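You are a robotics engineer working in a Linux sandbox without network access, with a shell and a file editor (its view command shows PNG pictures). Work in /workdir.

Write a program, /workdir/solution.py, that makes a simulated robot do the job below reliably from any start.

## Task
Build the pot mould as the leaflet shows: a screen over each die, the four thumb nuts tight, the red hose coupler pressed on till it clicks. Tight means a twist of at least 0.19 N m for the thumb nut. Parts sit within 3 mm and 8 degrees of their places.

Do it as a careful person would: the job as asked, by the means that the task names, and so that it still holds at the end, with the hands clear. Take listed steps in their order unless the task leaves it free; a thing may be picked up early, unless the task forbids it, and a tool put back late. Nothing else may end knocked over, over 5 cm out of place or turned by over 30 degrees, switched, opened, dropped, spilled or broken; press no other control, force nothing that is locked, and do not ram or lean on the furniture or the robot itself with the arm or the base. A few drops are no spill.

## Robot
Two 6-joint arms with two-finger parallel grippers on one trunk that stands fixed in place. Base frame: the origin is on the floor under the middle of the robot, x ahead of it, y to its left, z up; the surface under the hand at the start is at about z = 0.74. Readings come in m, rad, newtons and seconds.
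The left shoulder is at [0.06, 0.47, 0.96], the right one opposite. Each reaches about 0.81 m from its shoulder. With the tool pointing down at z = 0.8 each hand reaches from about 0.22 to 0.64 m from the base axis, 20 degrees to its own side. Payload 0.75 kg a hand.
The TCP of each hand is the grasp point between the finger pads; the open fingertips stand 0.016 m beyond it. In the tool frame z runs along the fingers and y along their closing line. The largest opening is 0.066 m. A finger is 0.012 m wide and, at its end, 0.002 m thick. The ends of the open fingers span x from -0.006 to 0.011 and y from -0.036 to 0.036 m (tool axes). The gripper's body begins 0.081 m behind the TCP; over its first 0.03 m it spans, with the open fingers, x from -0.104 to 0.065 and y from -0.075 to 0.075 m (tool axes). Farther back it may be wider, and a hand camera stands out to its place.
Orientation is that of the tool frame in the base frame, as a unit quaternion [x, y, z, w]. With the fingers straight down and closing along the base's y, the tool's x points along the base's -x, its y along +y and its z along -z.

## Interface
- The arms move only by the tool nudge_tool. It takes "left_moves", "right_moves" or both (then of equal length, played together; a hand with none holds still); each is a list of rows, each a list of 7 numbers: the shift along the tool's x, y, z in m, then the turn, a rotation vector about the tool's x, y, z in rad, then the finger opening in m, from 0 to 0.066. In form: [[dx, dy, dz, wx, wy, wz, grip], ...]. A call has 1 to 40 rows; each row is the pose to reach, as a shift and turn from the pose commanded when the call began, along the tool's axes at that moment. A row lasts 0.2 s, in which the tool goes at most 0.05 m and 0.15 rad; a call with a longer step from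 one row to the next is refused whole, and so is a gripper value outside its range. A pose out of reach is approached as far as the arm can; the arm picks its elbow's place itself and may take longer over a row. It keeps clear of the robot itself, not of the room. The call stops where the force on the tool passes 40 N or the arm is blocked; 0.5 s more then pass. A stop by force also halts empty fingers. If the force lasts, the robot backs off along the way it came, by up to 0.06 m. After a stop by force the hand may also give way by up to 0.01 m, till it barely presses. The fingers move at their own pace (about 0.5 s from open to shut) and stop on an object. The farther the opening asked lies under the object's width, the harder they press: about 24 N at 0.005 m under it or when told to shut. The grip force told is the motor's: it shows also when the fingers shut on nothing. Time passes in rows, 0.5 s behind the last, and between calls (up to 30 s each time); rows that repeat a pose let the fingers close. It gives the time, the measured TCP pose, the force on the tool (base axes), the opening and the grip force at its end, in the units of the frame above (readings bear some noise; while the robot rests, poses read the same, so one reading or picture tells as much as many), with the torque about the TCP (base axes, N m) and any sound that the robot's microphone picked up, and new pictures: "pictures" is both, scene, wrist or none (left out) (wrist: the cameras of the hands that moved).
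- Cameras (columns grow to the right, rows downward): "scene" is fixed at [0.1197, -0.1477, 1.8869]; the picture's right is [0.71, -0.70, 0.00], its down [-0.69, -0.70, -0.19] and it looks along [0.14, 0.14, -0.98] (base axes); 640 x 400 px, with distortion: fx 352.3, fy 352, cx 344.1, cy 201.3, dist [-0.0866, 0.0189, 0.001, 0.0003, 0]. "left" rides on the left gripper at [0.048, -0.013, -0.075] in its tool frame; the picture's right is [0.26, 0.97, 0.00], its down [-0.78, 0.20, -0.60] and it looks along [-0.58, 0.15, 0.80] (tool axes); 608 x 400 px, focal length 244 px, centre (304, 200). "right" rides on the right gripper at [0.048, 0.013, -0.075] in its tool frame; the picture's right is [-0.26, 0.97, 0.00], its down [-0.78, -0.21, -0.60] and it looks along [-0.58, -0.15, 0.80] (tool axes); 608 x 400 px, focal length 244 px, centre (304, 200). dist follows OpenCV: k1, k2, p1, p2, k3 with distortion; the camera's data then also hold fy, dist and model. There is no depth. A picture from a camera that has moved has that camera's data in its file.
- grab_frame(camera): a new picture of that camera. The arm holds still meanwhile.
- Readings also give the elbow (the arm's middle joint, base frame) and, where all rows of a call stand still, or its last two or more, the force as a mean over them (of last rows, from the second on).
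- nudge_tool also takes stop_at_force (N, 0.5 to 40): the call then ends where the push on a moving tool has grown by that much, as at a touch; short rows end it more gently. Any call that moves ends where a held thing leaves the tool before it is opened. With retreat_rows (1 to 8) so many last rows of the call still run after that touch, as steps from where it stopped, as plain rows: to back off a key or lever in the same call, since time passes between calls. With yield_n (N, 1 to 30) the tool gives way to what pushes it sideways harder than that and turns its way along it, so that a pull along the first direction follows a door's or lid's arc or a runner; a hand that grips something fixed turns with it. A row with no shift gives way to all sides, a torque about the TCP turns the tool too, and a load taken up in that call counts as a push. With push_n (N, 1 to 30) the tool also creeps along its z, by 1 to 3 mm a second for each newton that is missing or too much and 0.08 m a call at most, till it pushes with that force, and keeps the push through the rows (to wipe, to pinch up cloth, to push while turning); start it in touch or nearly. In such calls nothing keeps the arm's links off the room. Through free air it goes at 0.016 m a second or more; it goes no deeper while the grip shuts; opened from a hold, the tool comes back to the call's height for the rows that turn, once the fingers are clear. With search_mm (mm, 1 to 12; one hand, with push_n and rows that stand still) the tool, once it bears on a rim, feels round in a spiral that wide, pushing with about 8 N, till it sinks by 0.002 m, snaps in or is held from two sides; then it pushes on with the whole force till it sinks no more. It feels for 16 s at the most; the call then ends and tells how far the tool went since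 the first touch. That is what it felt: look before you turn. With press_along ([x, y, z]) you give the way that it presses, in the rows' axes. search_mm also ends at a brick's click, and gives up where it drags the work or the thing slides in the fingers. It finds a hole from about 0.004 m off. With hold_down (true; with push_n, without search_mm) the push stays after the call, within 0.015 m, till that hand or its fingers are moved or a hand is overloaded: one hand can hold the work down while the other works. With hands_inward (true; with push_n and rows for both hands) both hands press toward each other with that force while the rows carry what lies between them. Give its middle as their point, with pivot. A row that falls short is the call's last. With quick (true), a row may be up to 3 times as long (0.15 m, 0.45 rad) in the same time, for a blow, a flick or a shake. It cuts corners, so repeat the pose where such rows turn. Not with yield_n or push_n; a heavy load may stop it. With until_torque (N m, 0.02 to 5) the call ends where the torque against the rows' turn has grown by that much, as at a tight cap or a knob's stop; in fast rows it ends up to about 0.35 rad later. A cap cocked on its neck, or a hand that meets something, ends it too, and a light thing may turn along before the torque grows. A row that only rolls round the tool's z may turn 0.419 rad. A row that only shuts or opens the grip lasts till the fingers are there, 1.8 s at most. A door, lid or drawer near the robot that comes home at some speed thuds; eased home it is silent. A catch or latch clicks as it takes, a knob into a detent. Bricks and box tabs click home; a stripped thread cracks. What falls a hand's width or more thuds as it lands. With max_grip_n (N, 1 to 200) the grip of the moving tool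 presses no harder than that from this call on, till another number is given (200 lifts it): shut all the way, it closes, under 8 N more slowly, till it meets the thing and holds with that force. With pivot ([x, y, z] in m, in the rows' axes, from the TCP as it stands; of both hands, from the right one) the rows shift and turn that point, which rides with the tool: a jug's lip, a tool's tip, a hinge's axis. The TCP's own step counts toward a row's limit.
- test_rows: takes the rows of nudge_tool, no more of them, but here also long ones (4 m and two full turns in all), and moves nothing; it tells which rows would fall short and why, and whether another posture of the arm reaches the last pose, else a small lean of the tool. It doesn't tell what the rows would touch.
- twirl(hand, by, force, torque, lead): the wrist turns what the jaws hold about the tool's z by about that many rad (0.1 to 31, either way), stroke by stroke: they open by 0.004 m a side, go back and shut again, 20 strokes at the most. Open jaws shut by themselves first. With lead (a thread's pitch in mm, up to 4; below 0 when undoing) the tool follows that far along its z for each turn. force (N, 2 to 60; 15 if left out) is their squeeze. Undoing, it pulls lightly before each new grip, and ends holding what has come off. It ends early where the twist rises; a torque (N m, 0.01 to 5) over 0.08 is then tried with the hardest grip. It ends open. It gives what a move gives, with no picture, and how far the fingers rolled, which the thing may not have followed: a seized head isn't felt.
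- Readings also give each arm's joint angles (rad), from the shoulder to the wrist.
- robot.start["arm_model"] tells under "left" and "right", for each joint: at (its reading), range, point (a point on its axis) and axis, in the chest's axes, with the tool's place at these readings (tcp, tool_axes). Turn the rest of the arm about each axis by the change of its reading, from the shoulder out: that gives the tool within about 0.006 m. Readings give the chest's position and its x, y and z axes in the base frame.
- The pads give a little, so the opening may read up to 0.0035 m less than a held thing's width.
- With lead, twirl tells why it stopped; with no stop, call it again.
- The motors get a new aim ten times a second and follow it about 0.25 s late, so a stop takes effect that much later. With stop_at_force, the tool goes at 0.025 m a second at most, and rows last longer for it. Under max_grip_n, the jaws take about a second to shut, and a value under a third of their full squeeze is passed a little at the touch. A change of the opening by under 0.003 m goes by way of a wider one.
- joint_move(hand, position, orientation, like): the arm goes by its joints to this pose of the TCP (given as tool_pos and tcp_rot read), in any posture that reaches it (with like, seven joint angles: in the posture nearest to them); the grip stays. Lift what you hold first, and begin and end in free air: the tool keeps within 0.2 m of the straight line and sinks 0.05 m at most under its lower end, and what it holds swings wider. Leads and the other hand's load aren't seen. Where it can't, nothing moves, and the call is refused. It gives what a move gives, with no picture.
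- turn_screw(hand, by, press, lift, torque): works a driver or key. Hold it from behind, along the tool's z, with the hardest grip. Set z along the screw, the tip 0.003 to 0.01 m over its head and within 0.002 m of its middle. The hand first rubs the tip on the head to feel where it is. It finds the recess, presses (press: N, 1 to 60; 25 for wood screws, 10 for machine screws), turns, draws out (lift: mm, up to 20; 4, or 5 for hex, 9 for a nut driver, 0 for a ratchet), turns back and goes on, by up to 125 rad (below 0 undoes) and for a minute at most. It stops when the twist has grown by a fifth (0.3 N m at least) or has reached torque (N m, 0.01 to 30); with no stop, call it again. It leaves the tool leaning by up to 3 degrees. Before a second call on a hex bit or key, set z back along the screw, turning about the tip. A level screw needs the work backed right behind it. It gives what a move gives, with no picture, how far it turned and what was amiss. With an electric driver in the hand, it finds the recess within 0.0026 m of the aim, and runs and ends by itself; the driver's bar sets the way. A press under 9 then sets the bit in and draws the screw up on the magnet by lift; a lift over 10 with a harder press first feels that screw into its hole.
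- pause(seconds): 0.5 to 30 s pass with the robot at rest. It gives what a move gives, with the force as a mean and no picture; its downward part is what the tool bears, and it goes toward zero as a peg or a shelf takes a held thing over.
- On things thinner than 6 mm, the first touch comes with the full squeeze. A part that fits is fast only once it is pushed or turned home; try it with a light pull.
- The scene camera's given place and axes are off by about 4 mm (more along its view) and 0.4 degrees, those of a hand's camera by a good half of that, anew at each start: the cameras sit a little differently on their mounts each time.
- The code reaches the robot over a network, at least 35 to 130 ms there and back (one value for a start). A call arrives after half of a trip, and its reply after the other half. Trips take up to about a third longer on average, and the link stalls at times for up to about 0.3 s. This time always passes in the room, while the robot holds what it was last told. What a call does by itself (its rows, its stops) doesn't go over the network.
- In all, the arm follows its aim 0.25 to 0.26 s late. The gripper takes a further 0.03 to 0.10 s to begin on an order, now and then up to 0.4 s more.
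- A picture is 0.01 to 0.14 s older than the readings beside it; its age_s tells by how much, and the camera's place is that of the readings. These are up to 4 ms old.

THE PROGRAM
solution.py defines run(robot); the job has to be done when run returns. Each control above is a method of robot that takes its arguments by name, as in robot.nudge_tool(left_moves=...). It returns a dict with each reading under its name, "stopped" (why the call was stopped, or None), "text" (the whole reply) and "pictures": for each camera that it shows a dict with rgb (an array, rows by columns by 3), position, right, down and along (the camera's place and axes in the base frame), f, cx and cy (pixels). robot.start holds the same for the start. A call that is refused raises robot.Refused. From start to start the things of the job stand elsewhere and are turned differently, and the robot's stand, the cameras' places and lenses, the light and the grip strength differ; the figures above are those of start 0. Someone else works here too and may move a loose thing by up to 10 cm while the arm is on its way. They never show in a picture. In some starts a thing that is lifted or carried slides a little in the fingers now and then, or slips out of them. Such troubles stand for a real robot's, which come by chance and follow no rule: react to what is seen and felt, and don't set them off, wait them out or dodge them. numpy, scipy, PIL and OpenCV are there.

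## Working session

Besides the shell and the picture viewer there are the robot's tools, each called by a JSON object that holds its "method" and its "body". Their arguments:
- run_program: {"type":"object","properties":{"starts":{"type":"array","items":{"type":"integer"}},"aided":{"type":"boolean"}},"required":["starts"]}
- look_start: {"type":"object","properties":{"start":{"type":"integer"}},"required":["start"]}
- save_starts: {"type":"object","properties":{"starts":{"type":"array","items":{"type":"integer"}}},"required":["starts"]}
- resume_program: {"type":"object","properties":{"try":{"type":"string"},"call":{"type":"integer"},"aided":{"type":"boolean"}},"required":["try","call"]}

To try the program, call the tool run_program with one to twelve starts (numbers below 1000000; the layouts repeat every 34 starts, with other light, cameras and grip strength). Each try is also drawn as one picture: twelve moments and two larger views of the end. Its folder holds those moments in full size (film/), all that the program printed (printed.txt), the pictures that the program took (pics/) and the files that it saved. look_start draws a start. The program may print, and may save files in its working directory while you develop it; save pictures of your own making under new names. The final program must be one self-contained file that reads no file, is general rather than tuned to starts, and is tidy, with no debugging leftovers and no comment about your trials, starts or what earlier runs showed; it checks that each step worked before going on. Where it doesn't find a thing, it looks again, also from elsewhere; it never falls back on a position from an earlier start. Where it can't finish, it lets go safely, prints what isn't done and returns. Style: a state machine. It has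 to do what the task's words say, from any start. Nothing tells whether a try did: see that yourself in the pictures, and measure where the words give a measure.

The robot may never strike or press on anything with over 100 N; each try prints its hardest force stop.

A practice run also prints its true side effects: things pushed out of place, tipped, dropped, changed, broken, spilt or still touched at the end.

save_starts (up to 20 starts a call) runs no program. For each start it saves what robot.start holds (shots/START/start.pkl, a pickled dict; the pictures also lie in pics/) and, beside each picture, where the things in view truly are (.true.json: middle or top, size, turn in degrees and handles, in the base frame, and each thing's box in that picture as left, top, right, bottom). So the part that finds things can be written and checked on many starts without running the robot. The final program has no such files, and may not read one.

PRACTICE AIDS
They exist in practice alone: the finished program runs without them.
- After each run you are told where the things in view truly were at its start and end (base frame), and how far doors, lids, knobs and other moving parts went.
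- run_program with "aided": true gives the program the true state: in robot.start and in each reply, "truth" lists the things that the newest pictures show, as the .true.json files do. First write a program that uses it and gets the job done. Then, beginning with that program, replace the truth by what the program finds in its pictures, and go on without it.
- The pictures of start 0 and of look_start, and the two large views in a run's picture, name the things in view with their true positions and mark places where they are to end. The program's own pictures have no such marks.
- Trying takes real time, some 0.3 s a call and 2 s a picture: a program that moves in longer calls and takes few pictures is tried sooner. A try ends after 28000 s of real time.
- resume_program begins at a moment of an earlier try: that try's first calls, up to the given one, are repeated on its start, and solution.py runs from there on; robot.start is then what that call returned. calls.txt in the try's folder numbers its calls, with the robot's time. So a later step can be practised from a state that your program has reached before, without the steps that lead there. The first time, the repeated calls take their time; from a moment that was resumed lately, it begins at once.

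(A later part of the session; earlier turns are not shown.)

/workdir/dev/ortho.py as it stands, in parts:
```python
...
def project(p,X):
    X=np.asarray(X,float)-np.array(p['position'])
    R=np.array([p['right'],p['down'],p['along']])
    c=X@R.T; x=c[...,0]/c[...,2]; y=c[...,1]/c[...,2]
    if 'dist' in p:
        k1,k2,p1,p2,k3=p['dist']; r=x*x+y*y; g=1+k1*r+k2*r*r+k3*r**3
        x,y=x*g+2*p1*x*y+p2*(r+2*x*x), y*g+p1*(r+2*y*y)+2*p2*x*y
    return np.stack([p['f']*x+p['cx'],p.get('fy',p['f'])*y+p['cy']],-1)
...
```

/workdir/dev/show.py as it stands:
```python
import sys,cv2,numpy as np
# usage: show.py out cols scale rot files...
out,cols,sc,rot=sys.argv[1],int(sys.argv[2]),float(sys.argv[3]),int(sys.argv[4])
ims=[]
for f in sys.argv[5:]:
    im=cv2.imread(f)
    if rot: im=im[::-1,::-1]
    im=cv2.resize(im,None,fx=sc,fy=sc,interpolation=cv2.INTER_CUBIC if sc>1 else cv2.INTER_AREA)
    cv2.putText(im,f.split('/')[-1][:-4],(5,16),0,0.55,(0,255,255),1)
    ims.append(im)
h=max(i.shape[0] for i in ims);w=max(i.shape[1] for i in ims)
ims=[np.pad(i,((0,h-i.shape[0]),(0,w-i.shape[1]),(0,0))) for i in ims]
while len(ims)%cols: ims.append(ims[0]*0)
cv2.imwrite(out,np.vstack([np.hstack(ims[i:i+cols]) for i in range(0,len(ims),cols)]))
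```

View /workdir/tmp/a.png

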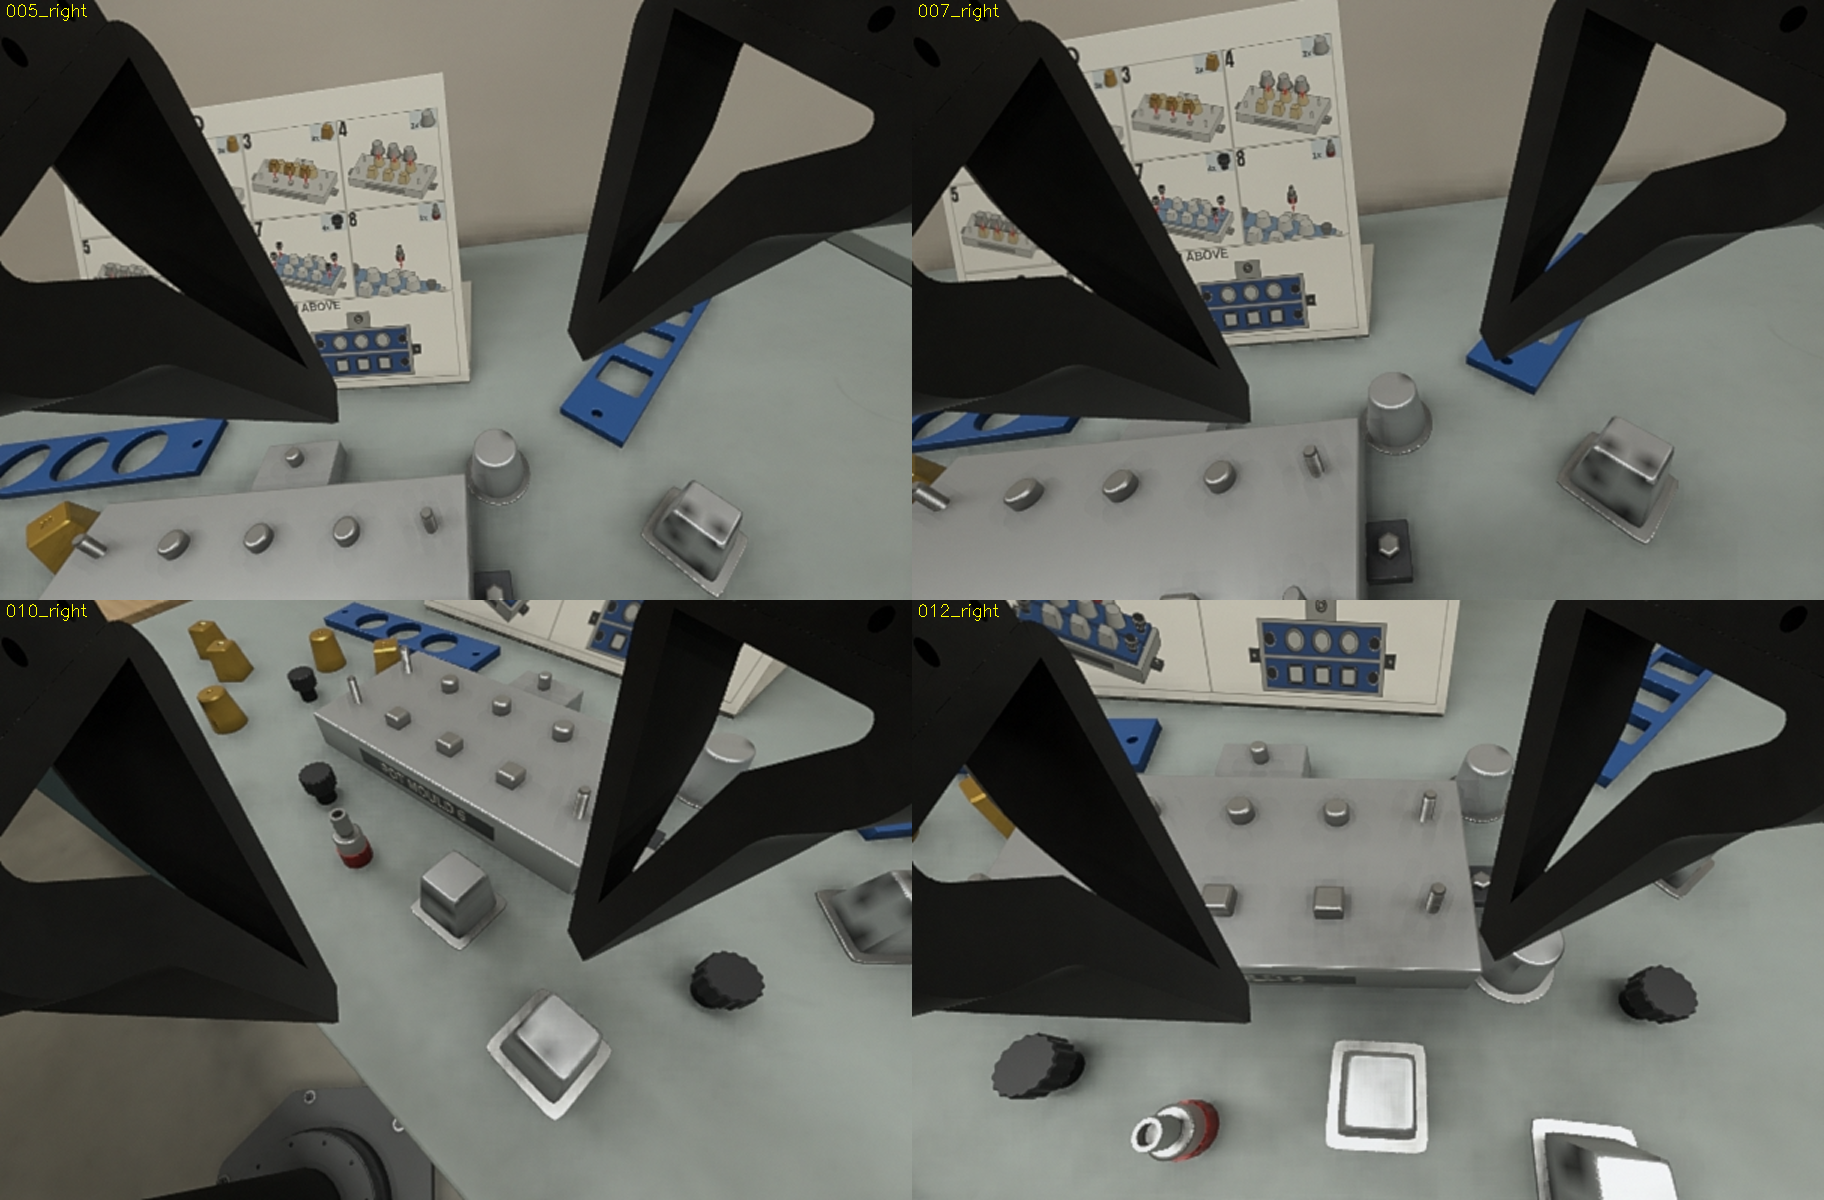

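```bash
cd /workdir; cat > dev/kin.py <<'E'
import numpy as np
from scipy.spatial.transform import Rotation as Rot
def rx(a): c,s=np.cos(a),np.sin(a); return np.array([[1,0,0],[0,c,-s],[0,s,c]])
def ry(a): c,s=np.cos(a),np.sin(a); return np.array([[c,0,s],[0,1,0],[-s,0,c]])
def rz(a): c,s=np.cos(a),np.sin(a); return np.array([[c,-s,0],[s,c,0],[0,0,1]])
SH={'left':np.array([0.06,0.47,0.96]),'right':np.array([0.06,-0.47,0.96])}
L1=np.hypot(.3,.0596);A1=np.arctan2(.0596,.3);L2=.3;L3=.1997
def qof(h,o):
    q=o[h+'_joint angles'];s=-1 if h=='left' else 1
    return np.array([s*q[0],q[1],q[3],s*q[4],q[5],s*q[6]])
def fk(h,q):
    R=rz(q[0]);e=SH[h]+R@ry(q[1]+A1)@[0,0,L1];R=R@ry(q[1]+q[2]);w=e+R@[0,0,L2]
    R=R@rz(q[3])@ry(q[4])@rz(q[5]);return w+R@[0,0,L3],R
def ik(h,p,R):
    w=p-R[:,2]*L3-SH[h];d=np.linalg.norm(w)
    if d>L1+L2-1e-4:return None
    psi=np.arctan2(w[1],w[0]);b=np.arccos((d*d-L1*L1-L2*L2)/(2*L1*L2))
    u=np.arctan2(np.hypot(w[0],w[1]),w[2])-np.arctan2(L2*np.sin(b),L1+L2*np.cos(b))
    M=(rz(psi)@ry(u+b)).T@R
    return np.array([psi,u-A1,b+A1,np.arctan2(M[1,2],M[0,2]),np.arccos(M[2,2]),np.arctan2(M[2,1],-M[2,0])])
DOWN=np.diag([-1.,1,-1])
def ori(yaw=0,pitch=0): return rz(np.radians(yaw))@ry(-np.radians(pitch))@DOWN
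E
cat > dev/exp_head.py <<'E'
import time,pickle
LOG=[]
class Arm:
    def __init__(s,robot,h):
        s.r=robot;s.h=h;st=robot.start
        s.p=np.array(st[h+'_tool_pos']);s.R=Rot.from_quat(st[h+'_tcp_rot']).as_matrix();s.g=0.066
    def ok(s,p,R):
        q=ik(s.h,np.array(p),R);return q is not None and q[2]>0.45 and q[1]<1.2 and abs(q[5])<2.95
    def go(s,p,R,g=None,hold=0,tag=None,**kw):
        if g is not None:s.g=g
        p=np.array(p,float)
        q0=ik(s.h,s.p,s.R);q1=ik(s.h,p,R)
        n=1
        while True:
            P=[fk(s.h,q0+(q1-q0)*k/n) for k in range(n+1)]
            if all(np.linalg.norm(a[0]-b[0])<0.045 and Rot.from_matrix(a[1].T@b[1]).magnitude()<0.135 for a,b in zip(P,P[1:])):break
            n+=1
        P=P[1:]+[P[-1]]*hold
        while P:
            C,P=P[:18],P[18:]
            rows=[[float(x) for x in (*(s.R.T@(a-s.p)),*Rot.from_matrix(s.R.T@b).as_rotvec(),s.g)] for a,b in C]
            o=s.r.nudge_tool(**{s.h+'_moves':rows},**({} if P else kw))
            s.p,s.R=C[-1]
            LOG.append(dict(h=s.h,p=s.p,R=s.R,rows=rows,o=o,tag=tag))
            if o['stopped']:print('stopped',o['stopped'],tag)
        return o
E
cat dev/kin.py dev/exp_head.py > solution.py; cat >> solution.py <<'E'
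def run(robot):
    rng=np.random.default_rng(0)
    L=Arm(robot,'left');R=Arm(robot,'right')
    t=time.time()
    park={'left':[0.25,0.55,1.05],'right':[0.25,-0.55,1.05]}
    L.go(park['left'],ori(0));R.go(park['right'],ori(0),pictures='scene')
    for A,sg in((L,1),(R,-1)):
        for p0,R0 in(([0.42,0.3*sg,0.88],ori(0)),([0.52,0.05*sg,0.9],ori(-40*sg,25))):
            A.go(p0,R0,tag='f')
            q0=ik(A.h,np.array(p0),R0)
            for k in [0,0,1,2,3,4,5,6,7,8,7,6,5,4,3,2,1,0,-1,-2,-3,-4,-5,-6,-7,-8,0,8,0,-8,16,16,0]:
                A.go(*fk(A.h,q0+k*np.array([.002,-.002,.002,.005,.005,.005])),tag='f')
        A.go(park[A.h],ori(0))
    print('fric',time.time()-t)
    C=np.array([0.505,-0.06,0.77])
    for A,sg in((L,1),(R,-1)):
        n=0
        while n<30:
            p=C+rng.uniform([-.13,-.17,.075],[.05,.17,.16])
            head=np.degrees(np.arctan2(p[1]-0.47*sg,p[0]-.06))
            yaw=head+rng.uniform(-120,120);Rr=ori(yaw,rng.uniform(-15,30))
            if not A.ok(p,Rr):continue
            cam=p+Rr@[.048,-.013*sg,-.075];al=Rr@[-.58,.15*sg,.8];v=C-cam
            if v@al/np.linalg.norm(v)<0.8:continue
            A.go(p,Rr,hold=1,tag='plate',pictures='wrist');n+=1
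        A.go(park[A.h],ori(0))
    print('plate',time.time()-t)
    pickle.dump((robot.start,LOG),open('exp1.pkl','wb'))
E
python3 - <<'E'
import sys;sys.path.insert(0,'/workdir/dev')
from kin import *
import pickle
for s in range(4):
    d=pickle.load(open(f'/workdir/shots/{s}/start.pkl','rb'))
    for h in SH:
        m=d['arm_model'][h];q=qof(h,{h+'_joint angles':m['at']});p,R=fk(h,q)
        print(m['point'][1],d['chest position'],np.round((p-d[h+'_tool_pos'])*1e3,2),np.round(Rot.from_matrix(R.T@Rot.from_quat(d[h+'_tcp_rot']).as_matrix()).as_rotvec(),4),np.abs(ik(h,p,R)-q).max()<1e-9)
E
```

```text
[0.06, 0.47, 0.0] [0.0, -0.0001, 0.9599] [ 0.08 -0.14 -0.11] [ 0.0003 -0.0009 -0.0014] True
[0.06, -0.47, 0.0] [0.0, -0.0001, 0.9599] [0.04 0.03 0.21] [-0.0005 -0.0015  0.0002] True
[0.06, 0.47, 0.0] [0.0001, 0.0001, 0.96] [-0.1  -0.05 -0.11] [-0.001  -0.0005 -0.0001] True
[0.06, -0.47, 0.0] [0.0001, 0.0001, 0.96] [-0.19  0.12 -0.03] [ 0.0011 -0.0021 -0.0002] True
[0.06, 0.47, 0.0] [0.0001, 0.0001, 0.9599] [-0.13 -0.11  0.13] [-0.001   0.0001 -0.0009] True
[0.06, -0.47, 0.0] [0.0001, 0.0001, 0.9599] [-0.07 -0.12  0.05] [-0.0021 -0.0019  0.0004] True
[0.06, 0.47, 0.0] [-0.0001, -0.0001, 0.96] [ 0.21 -0.22  0.04] [-0.0011 -0.0009 -0.0007] True
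[0.06, -0.47, 0.0] [-0.0001, -0.0001, 0.96] [ 0.11  0.02 -0.2 ] [-0.0001 -0.0013  0.0015] True
```

{"method": "run_program", "body": {"starts": [4], "aided": true}}

```text
start 4: the program ran to its end; ended at 302 s after 212 calls; force stops 0; side effects: none; picture: runs/005_start4/film.png
truly, at the start (base frame, m): round die middle [0.345, 0.45, 0.757], turned -120.0 degrees; round screen middle [0.644, -0.455, 0.758], turned 52.0 degrees; round die middle [0.464, 0.236, 0.757], turned 81.0 degrees; round screen middle [0.443, -0.439, 0.758], turned -84.0 degrees; round die middle [0.368, 0.305, 0.757], turned 53.0 degrees; round screen middle [0.55, -0.52, 0.758], turned -34.0 degrees; round-hole clamp bar middle [0.614, 0.325, 0.745], turned -126.0 degrees; square die middle [0.332, 0.167, 0.757], turned -143.0 degrees; square screen middle [0.511, -0.337, 0.758], turned 141.0 degrees; square die middle [0.38, -0.066, 0.757], turned 26.0 degrees; square screen middle [0.328, -0.343, 0.758], turned -16.0 degrees; square die middle [0.311, -0.181, 0.757], turned 81.0 degrees; square screen middle [0.399, -0.558, 0.758], turned 147.0 degrees; square-hole clamp bar middle [0.621, -0.25, 0.745], turned 104.0 degrees; thumb nut middle [0.38, 0.064, 0.754], turned -154.0 degrees; thumb nut middle [0.582, 0.098, 0.754], turned 119.0 degrees
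truly, at the end (base frame, m): round die middle [0.345, 0.45, 0.757], turned -120.0 degrees; round screen middle [0.644, -0.455, 0.758], turned 52.0 degrees; round die middle [0.464, 0.236, 0.757], turned 81.0 degrees; round screen middle [0.443, -0.439, 0.758], turned -84.0 degrees; round die middle [0.368, 0.305, 0.757], turned 53.0 degrees; round screen middle [0.55, -0.52, 0.758], turned -34.0 degrees; round-hole clamp bar middle [0.614, 0.325, 0.745], turned -126.0 degrees; square die middle [0.332, 0.167, 0.757], turned -143.0 degrees; square screen middle [0.511, -0.337, 0.758], turned 141.0 degrees; square die middle [0.38, -0.066, 0.757], turned 26.0 degrees; square screen middle [0.328, -0.343, 0.758], turned -16.0 degrees; square die middle [0.311, -0.181, 0.757], turned 81.0 degrees; square screen middle [0.399, -0.558, 0.758], turned 147.0 degrees; square-hole clamp bar middle [0.621, -0.25, 0.745], turned 104.0 degrees; thumb nut middle [0.38, 0.064, 0.754], turned -154.0 degrees; thumb nut middle [0.582, 0.098, 0.754], turned 119.0 degrees
fric 61.661704540252686
plate 165.17021465301514
```

```bash
cd /workdir; ls runs/005_start4; df -h . | tail -1; cat > dev/a1.py <<'E'
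import sys;sys.path.insert(0,'/workdir/dev')
from kin import *
import pickle
np.set_printoptions(linewidth=200,suppress=True,precision=1)
st,LOG=pickle.load(open('runs/005_start4/exp1.pkl','rb'))
# hypotheses for command tracking
for hyp in('meas0','down0'):
  for h in SH:
    p=np.array(st[h+'_tool_pos']);R=Rot.from_quat(st[h+'_tcp_rot']).as_matrix() if hyp=='meas0' else DOWN
    E=[]
    for l in LOG:
        if l['h']!=h:continue
        r=np.array(l['rows'][-1]);p=p+R@r[:3];R=R@Rot.from_rotvec(r[3:6]).as_matrix()
        o=l['o'];E.append([*(np.array(o[h+'_tool_pos'])-p)*1e3,*Rot.from_matrix(Rot.from_quat(o[h+'_tcp_rot']).as_matrix()@R.T).as_rotvec(degrees=True)])
    E=np.array(E);print(hyp,h,E.mean(0),E.std(0))
n=0
for l in LOG:
    if l['tag']=='f' and l['h']=='left':
        h=l['h'];o=l['o'];qc=ik(h,l['p'],l['R']);qm=ik(h,np.array(o[h+'_tool_pos']),Rot.from_quat(o[h+'_tcp_rot']).as_matrix())
        if n%34==0:q0=qc
        n+=1
        if n<=34:print((qc-q0)*1e3,(qof(h,o)-q0)*1e3,o[h+'_force'],o[h+'_moment'])
E
python3 dev/a1.py
```

```text
calls.txt
exp1.pkl
film
film.png
pics
printed.txt
solution.py
/dev/vda        252G  1.6G   80G   2% /
meas0 left [-1.2 -0.3 -3.2 -0.1  0.7  0. ] [2.2 2.8 4.5 0.5 0.4 0.3]
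meas0 right [ 0.1 -0.4 -2.3 -0.3  0.2 -0.1] [2.5 2.1 4.4 0.5 0.4 0.3]
down0 left [-2.5  1.8 -3.7  0.9  1.2 -0.2] [2.4 2.8 5.6 0.5 0.4 0.3]
down0 right [-1.8 -1.1 -4.1 -0.9  1.1  0.2] [2.8 2.2 5.5 0.5 0.4 0.3]
[0. 0. 0. 0. 0. 0.] [ -0.8  -2.2  14.6 -21.   -1.   12.2] [-1.7, 1.5, -0.3] [0.01, 0.05, -0.04]
[ 0.  0. -0.  0.  0.  0.] [ -0.8  -0.2  10.6 -21.   -3.   10.2] [-1.4, 0.4, 0.1] [0.0, 0.02, 0.01]
[ 0.  0. -0.  0.  0.  0.] [ -0.8  -0.2  10.6 -21.   -7.   10.2] [-0.8, 0.0, -0.4] [0.0, 0.06, 0.01]
[ 2. -2.  2.  5.  5.  5.] [ -0.8  -0.2  10.6 -14.   -5.   10.2] [-0.2, 0.0, -0.5] [-0.03, -0.03, 0.03]
[ 4. -4.  4. 10. 10. 10.] [-0.8 -0.2 10.6 -9.   4.  17.2] [0.0, -1.3, -0.8] [-0.03, -0.03, -0.01]
[ 6. -6.  6. 15. 15. 15.] [-0.8 -0.2 10.6 -0.   9.  17.2] [1.0, -1.1, -0.9] [-0.04, -0.06, -0.01]
[ 8. -8.  8. 20. 20. 20.] [-0.8 -0.2 10.6  5.  14.  20.2] [1.8, 0.0, -0.1] [-0.05, -0.01, 0.03]
[ 10. -10.  10.  25.  25.  25.] [ 3.2 -2.2 15.6  5.  14.  26.2] [1.8, -0.8, -0.1] [-0.04, -0.01, 0.03]
[ 12. -12.  12.  30.  30.  30.] [ 5.2 -2.2 15.6 12.  25.  31.2] [0.8, -0.6, 0.1] [-0.03, -0.03, 0.05]
[ 14. -14.  14.  35.  35.  35.] [ 6.2 -2.2 15.6 17.  35.  38.2] [0.1, -0.1, -0.8] [-0.04, 0.0, 0.06]
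[ 16. -16.  16.  40.  40.  40.] [ 8.2 -2.2 15.6 17.  37.  41.2] [1.4, -1.1, -1.0] [-0.01, -0.01, 0.03]
[ 14. -14.  14.  35.  35.  35.] [ 8.2 -4.2 15.6 17.  37.  41.2] [0.3, -0.5, -0.7] [-0.04, -0.03, 0.02]
[ 12. -12.  12.  30.  30.  30.] [ 8.2 -4.2 15.6 17.  34.  41.2] [0.0, 0.9, -0.8] [0.0, 0.02, 0.0]
[ 10. -10.  10.  25.  25.  25.] [ 8.2 -4.2 15.6  7.  32.  41.2] [-1.1, 0.4, -1.4] [-0.02, 0.02, 0.02]
[ 8. -8.  8. 20. 20. 20.] [ 8.2 -4.2 12.6  7.  27.  34.2] [-1.8, 0.9, -1.1] [0.02, -0.01, -0.04]
[ 6. -6.  6. 15. 15. 15.] [ 8.2 -4.2  5.6 -2.  25.  34.2] [-0.2, 0.7, 0.0] [0.03, -0.01, -0.03]
[ 4. -4.  4. 10. 10. 10.] [ 8.2 -4.2  5.6 -7.  18.  34.2] [-0.5, 0.9, 0.4] [0.02, 0.0, -0.03]
[ 2. -2.  2.  5.  5.  5.] [ 8.2 -4.2  5.6 -9.  11.  24.2] [-1.0, 0.8, -0.1] [0.02, 0.03, -0.04]
[ 0.  0. -0.  0.  0.  0.] [  8.2  -4.2   5.6 -12.    2.   19.2] [-1.0, 1.3, 0.3] [0.01, 0.03, -0.05]
[-2.  2. -2. -5. -5. -5.] [  8.2  -4.2   3.6 -23.   -1.   15.2] [-0.6, 1.5, -1.0] [0.05, -0.01, -0.04]
[ -4.   4.  -4. -10. -10. -10.] [  6.2  -2.2   1.6 -26.   -8.    6.2] [-1.1, 0.2, -0.4] [0.08, 0.09, -0.06]
[ -6.   6.  -6. -15. -15. -15.] [  1.2  -2.2   0.6 -26.  -10.    3.2] [-2.4, 0.7, 0.5] [0.0, -0.02, -0.09]
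[ -8.   8.  -8. -20. -20. -20.] [  1.2   0.8   0.6 -37.  -15.   -0.8] [-0.9, 1.3, -0.3] [0.02, 0.01, -0.06]
[-10.  10. -10. -25. -25. -25.] [ -0.8   2.8  -1.4 -38.  -22.   -8.8] [-1.4, 0.5, 0.7] [0.03, 0.05, -0.01]
[-12.  12. -12. -30. -30. -30.] [ -3.8   7.8  -6.4 -38.  -22.  -14.8] [-1.9, 1.7, 0.2] [0.04, -0.01, -0.07]
[-14.  14. -14. -35. -35. -35.] [ -5.8  11.8 -10.4 -49.  -24.  -17.8] [-1.0, 0.5, 0.7] [0.04, 0.06, -0.02]
[-16.  16. -16. -40. -40. -40.] [ -8.8  11.8 -12.4 -51.  -34.  -27.8] [-2.1, 0.4, 0.2] [0.05, 0.0, -0.07]
[ 0.  0. -0.  0.  0.  0.] [ -3.8  11.8  -8.4 -21.    2.    5.2] [1.4, -0.8, -1.4] [-0.03, -0.02, 0.02]
[ 16. -16.  16.  40.  40.  40.] [12.2 -6.2  8.6 17.  42.  47.2] [1.9, -1.3, -0.8] [-0.05, -0.01, 0.01]
[ 0.  0. -0.  0.  0.  0.] [ 10.2  -6.2   1.6 -17.   14.   22.2] [-1.6, 1.8, 1.2] [0.02, 0.01, -0.05]
[-16.  16. -16. -40. -40. -40.] [-10.8   5.8  -6.4 -52.  -36.  -26.8] [-1.0, 0.6, -0.3] [0.06, 0.0, -0.03]
[ 32. -32.  32.  80.  80.  80.] [ 29.2 -16.2  22.6  58.   83.   85.2] [2.0, -0.7, -0.6] [-0.04, 0.02, 0.02]
[ 32. -32.  32.  80.  80.  80.] [ 29.2 -16.2  24.6  59.   83.   85.2] [2.1, -0.7, -0.7] [-0.03, -0.02, 0.01]
[ 0.  0. -0.  0.  0.  0.] [  8.2  -7.2  10.6 -14.    4.   17.2] [-1.6, 1.0, 0.5] [0.06, 0.0, -0.06]
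```

```bash
cd /workdir; P=runs/005_start4/pics; F=($(ls $P/*left.png)); G=($(ls $P/*right.png)); python3 dev/show.py tmp/a.png 2 1.5 0 ${F[2]} ${F[9]} ${G[4]} ${G[12]}
```

```text
(no output)
```

View /workdir/tmp/a.png

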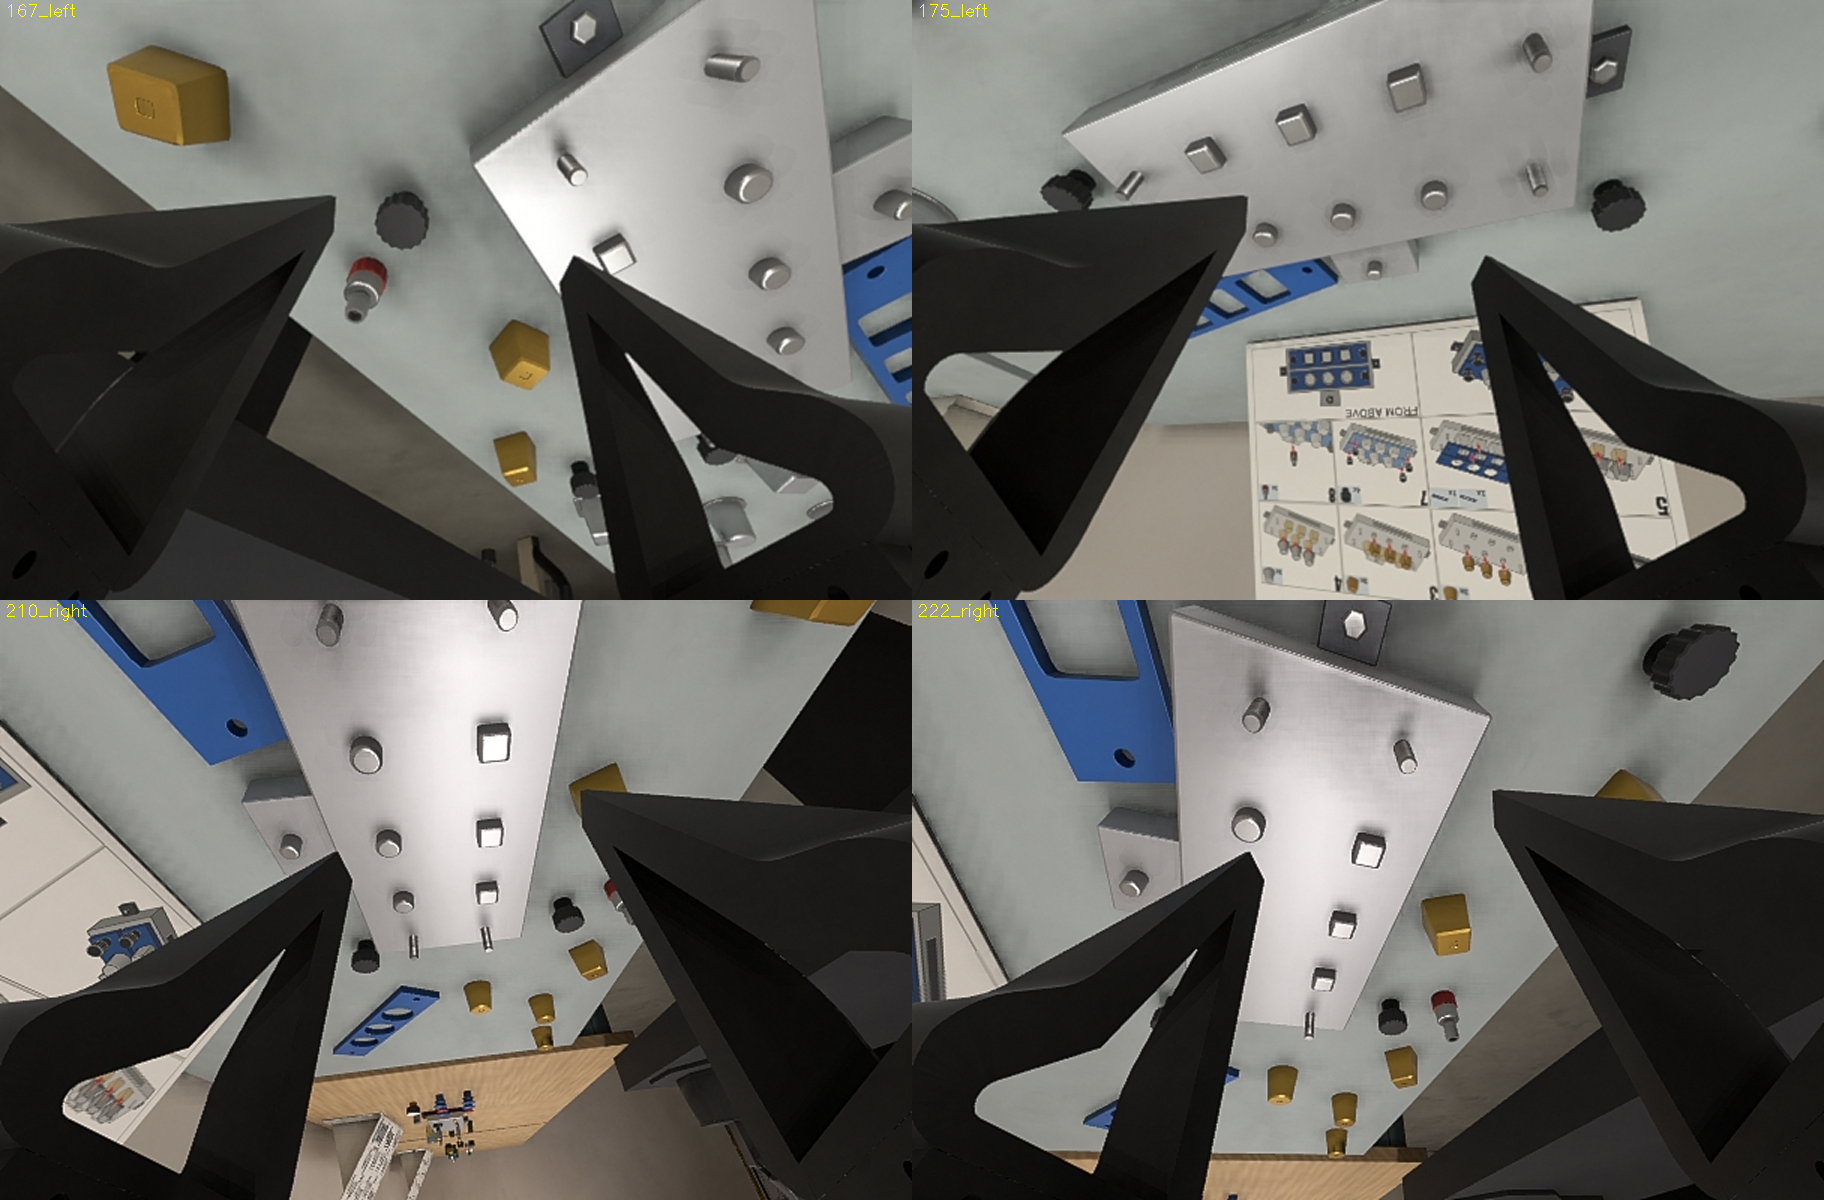

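```bash
cd /workdir; cat > dev/a2.py <<'E'
import sys;sys.path.insert(0,'/workdir/dev')
from kin import *
from ortho import project
import pickle,cv2
st,LOG=pickle.load(open('runs/005_start4/exp1.pkl','rb'))
p=[l['o']['pictures']['scene'] for l in LOG if 'scene' in l['o']['pictures']][0]
res=0.0005
xs=np.arange(0.65,0.3,-res); ys=np.arange(0.15,-0.3,-res)
X,Y=np.meshgrid(xs,ys,indexing='ij')
uv=project(p,np.stack([X,Y,X*0+0.77],-1)).astype(np.float32)
im=cv2.remap(p['rgb'],uv[...,0],uv[...,1],cv2.INTER_CUBIC)[:,:,::-1].copy()
ms=[]
for h in SH:
    A=np.array([l['o']['pictures'][h]['rgb'] for l in LOG if h in l['o']['pictures']])
    m=np.percentile(A,70,axis=0).astype(np.uint8)[:,:,::-1].copy();ms.append(m)
    P=[(l['o'],l['o']['pictures'][h]) for l in LOG if h in l['o']['pictures']]
    T=[];RR=[]
    for o,c in P:
        R=Rot.from_quat(o[h+'_tcp_rot']).as_matrix()
        T.append(R.T@(c['position']-o[h+'_tool_pos']));RR.append(R.T@np.array([c['right'],c['down'],c['along']]).T)
    print(h,np.mean(T,0).round(5),np.std(T,0).round(5),np.mean(RR,0).T.round(4),c['f'],c['cx'],c['cy'])
m=np.vstack(ms)
cv2.imwrite('tmp/a.png',np.hstack([np.pad(im,((0,800-im.shape[0]),(0,0),(0,0))),m]))
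for s in range(0,12):
    d=pickle.load(open(f'shots/{s}/start.pkl','rb'))
    for h in SH:
        c=d['pictures'][h];R=np.array(d['arm_model'][h]['tool_axes']).T
        print(s,h,(R.T@(c['position']-d[h+'_tool_pos'])).round(4),(R.T@c['along']).round(3),(R.T@c['right']).round(3),c['f'],c['cx'],c['cy'],c['rgb'].shape,'dist' in c)
E
python3 dev/a2.py
```

```text
left [ 0.04816 -0.01212 -0.0747 ] [0.00041 0.00039 0.00024] [[ 2.561e-01  9.666e-01 -1.000e-04]
 [-7.753e-01  2.054e-01 -5.973e-01]
 [-5.773e-01  1.530e-01  8.021e-01]] 244.5 304.0 200.0
right [ 0.04742  0.01334 -0.07516] [0.00091 0.00043 0.00027] [[-2.558e-01  9.667e-01  2.000e-04]
 [-7.759e-01 -2.052e-01 -5.966e-01]
 [-5.767e-01 -1.528e-01  8.026e-01]] 244.5 304.0 200.0
0 left [ 0.0478 -0.0121 -0.0747] [-0.577  0.153  0.803] [0.257 0.966 0.001] 244.5 304.0 200.0 (400, 608, 3) False
0 right [ 0.0489  0.0122 -0.0755] [-0.577 -0.152  0.802] [-0.255  0.967  0.   ] 244.5 304.0 200.0 (400, 608, 3) False
1 left [ 0.048  -0.0134 -0.0746] [-0.576  0.153  0.803] [0.257 0.966 0.001] 244.5 304.0 200.0 (400, 608, 3) False
1 right [ 0.0467  0.0118 -0.0751] [-0.576 -0.153  0.803] [-0.255  0.967  0.001] 244.5 304.0 200.0 (400, 608, 3) False
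2 left [ 0.0477 -0.0122 -0.0749] [-0.577  0.152  0.802] [0.255 0.967 0.001] 244.5 304.0 200.0 (400, 608, 3) False
2 right [ 0.0487  0.0129 -0.0751] [-0.577 -0.154  0.802] [-0.256  0.967  0.001] 244.5 304.0 200.0 (400, 608, 3) False
3 left [ 0.047  -0.0131 -0.0747] [-0.577  0.155  0.802] [ 0.258  0.966 -0.002] 244.5 304.0 200.0 (400, 608, 3) False
3 right [ 0.0463  0.0134 -0.0751] [-0.577 -0.15   0.803] [-0.255  0.967 -0.002] 244.5 304.0 200.0 (400, 608, 3) False
4 left [ 0.0472 -0.0117 -0.0749] [-0.577  0.152  0.802] [0.256 0.967 0.001] 244.5 304.0 200.0 (400, 608, 3) False
4 right [ 0.0487  0.0135 -0.0748] [-0.577 -0.153  0.802] [-0.255  0.967  0.   ] 244.5 304.0 200.0 (400, 608, 3) False
5 left [ 0.0472 -0.0119 -0.0745] [-0.578  0.153  0.802] [0.257 0.966 0.001] 244.5 304.0 200.0 (400, 608, 3) False
5 right [ 0.0485  0.0134 -0.0751] [-0.578 -0.152  0.802] [-0.255  0.967 -0.001] 244.5 304.0 200.0 (400, 608, 3) False
6 left [ 0.0473 -0.0115 -0.0745] [-0.577  0.152  0.803] [0.256 0.967 0.   ] 244.5 304.0 200.0 (400, 608, 3) False
6 right [ 0.0489  0.0135 -0.0752] [-0.577 -0.154  0.803] [-0.256  0.967  0.001] 244.5 304.0 200.0 (400, 608, 3) False
7 left [ 0.0482 -0.012  -0.0745] [-0.578  0.154  0.802] [ 0.257  0.966 -0.001] 244.5 304.0 200.0 (400, 608, 3) False
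7 right [ 0.0489  0.0121 -0.075 ] [-0.577 -0.152  0.802] [-0.256  0.967 -0.001] 244.5 304.0 200.0 (400, 608, 3) False
8 left [ 0.0486 -0.0126 -0.0747] [-0.575  0.153  0.804] [ 0.255  0.967 -0.001] 244.5 304.0 200.0 (400, 608, 3) False
8 right [ 0.0483  0.0116 -0.0751] [-0.575 -0.152  0.804] [-0.257  0.966 -0.   ] 244.5 304.0 200.0 (400, 608, 3) False
9 left [ 0.0484 -0.0121 -0.0747] [-0.576  0.153  0.803] [0.256 0.967 0.   ] 244.5 304.0 200.0 (400, 608, 3) False
9 right [ 0.0486  0.0118 -0.0754] [-0.576 -0.153  0.803] [-0.256  0.967  0.   ] 244.5 304.0 200.0 (400, 608, 3) False
10 left [ 0.0486 -0.0126 -0.0746] [-0.577  0.153  0.803] [0.256 0.967 0.   ] 244.5 304.0 200.0 (400, 608, 3) False
10 right [ 0.0482  0.0113 -0.075 ] [-0.577 -0.153  0.803] [-0.256  0.967  0.   ] 244.5 304.0 200.0 (400, 608, 3) False
11 left [ 0.0485 -0.0133 -0.0749] [-0.577  0.154  0.803] [ 0.256  0.967 -0.001] 244.5 304.0 200.0 (400, 608, 3) False
11 right [ 0.0468  0.0113 -0.075 ] [-0.577 -0.152  0.803] [-0.255  0.967 -0.001] 244.5 304.0 200.0 (400, 608, 3) False
```

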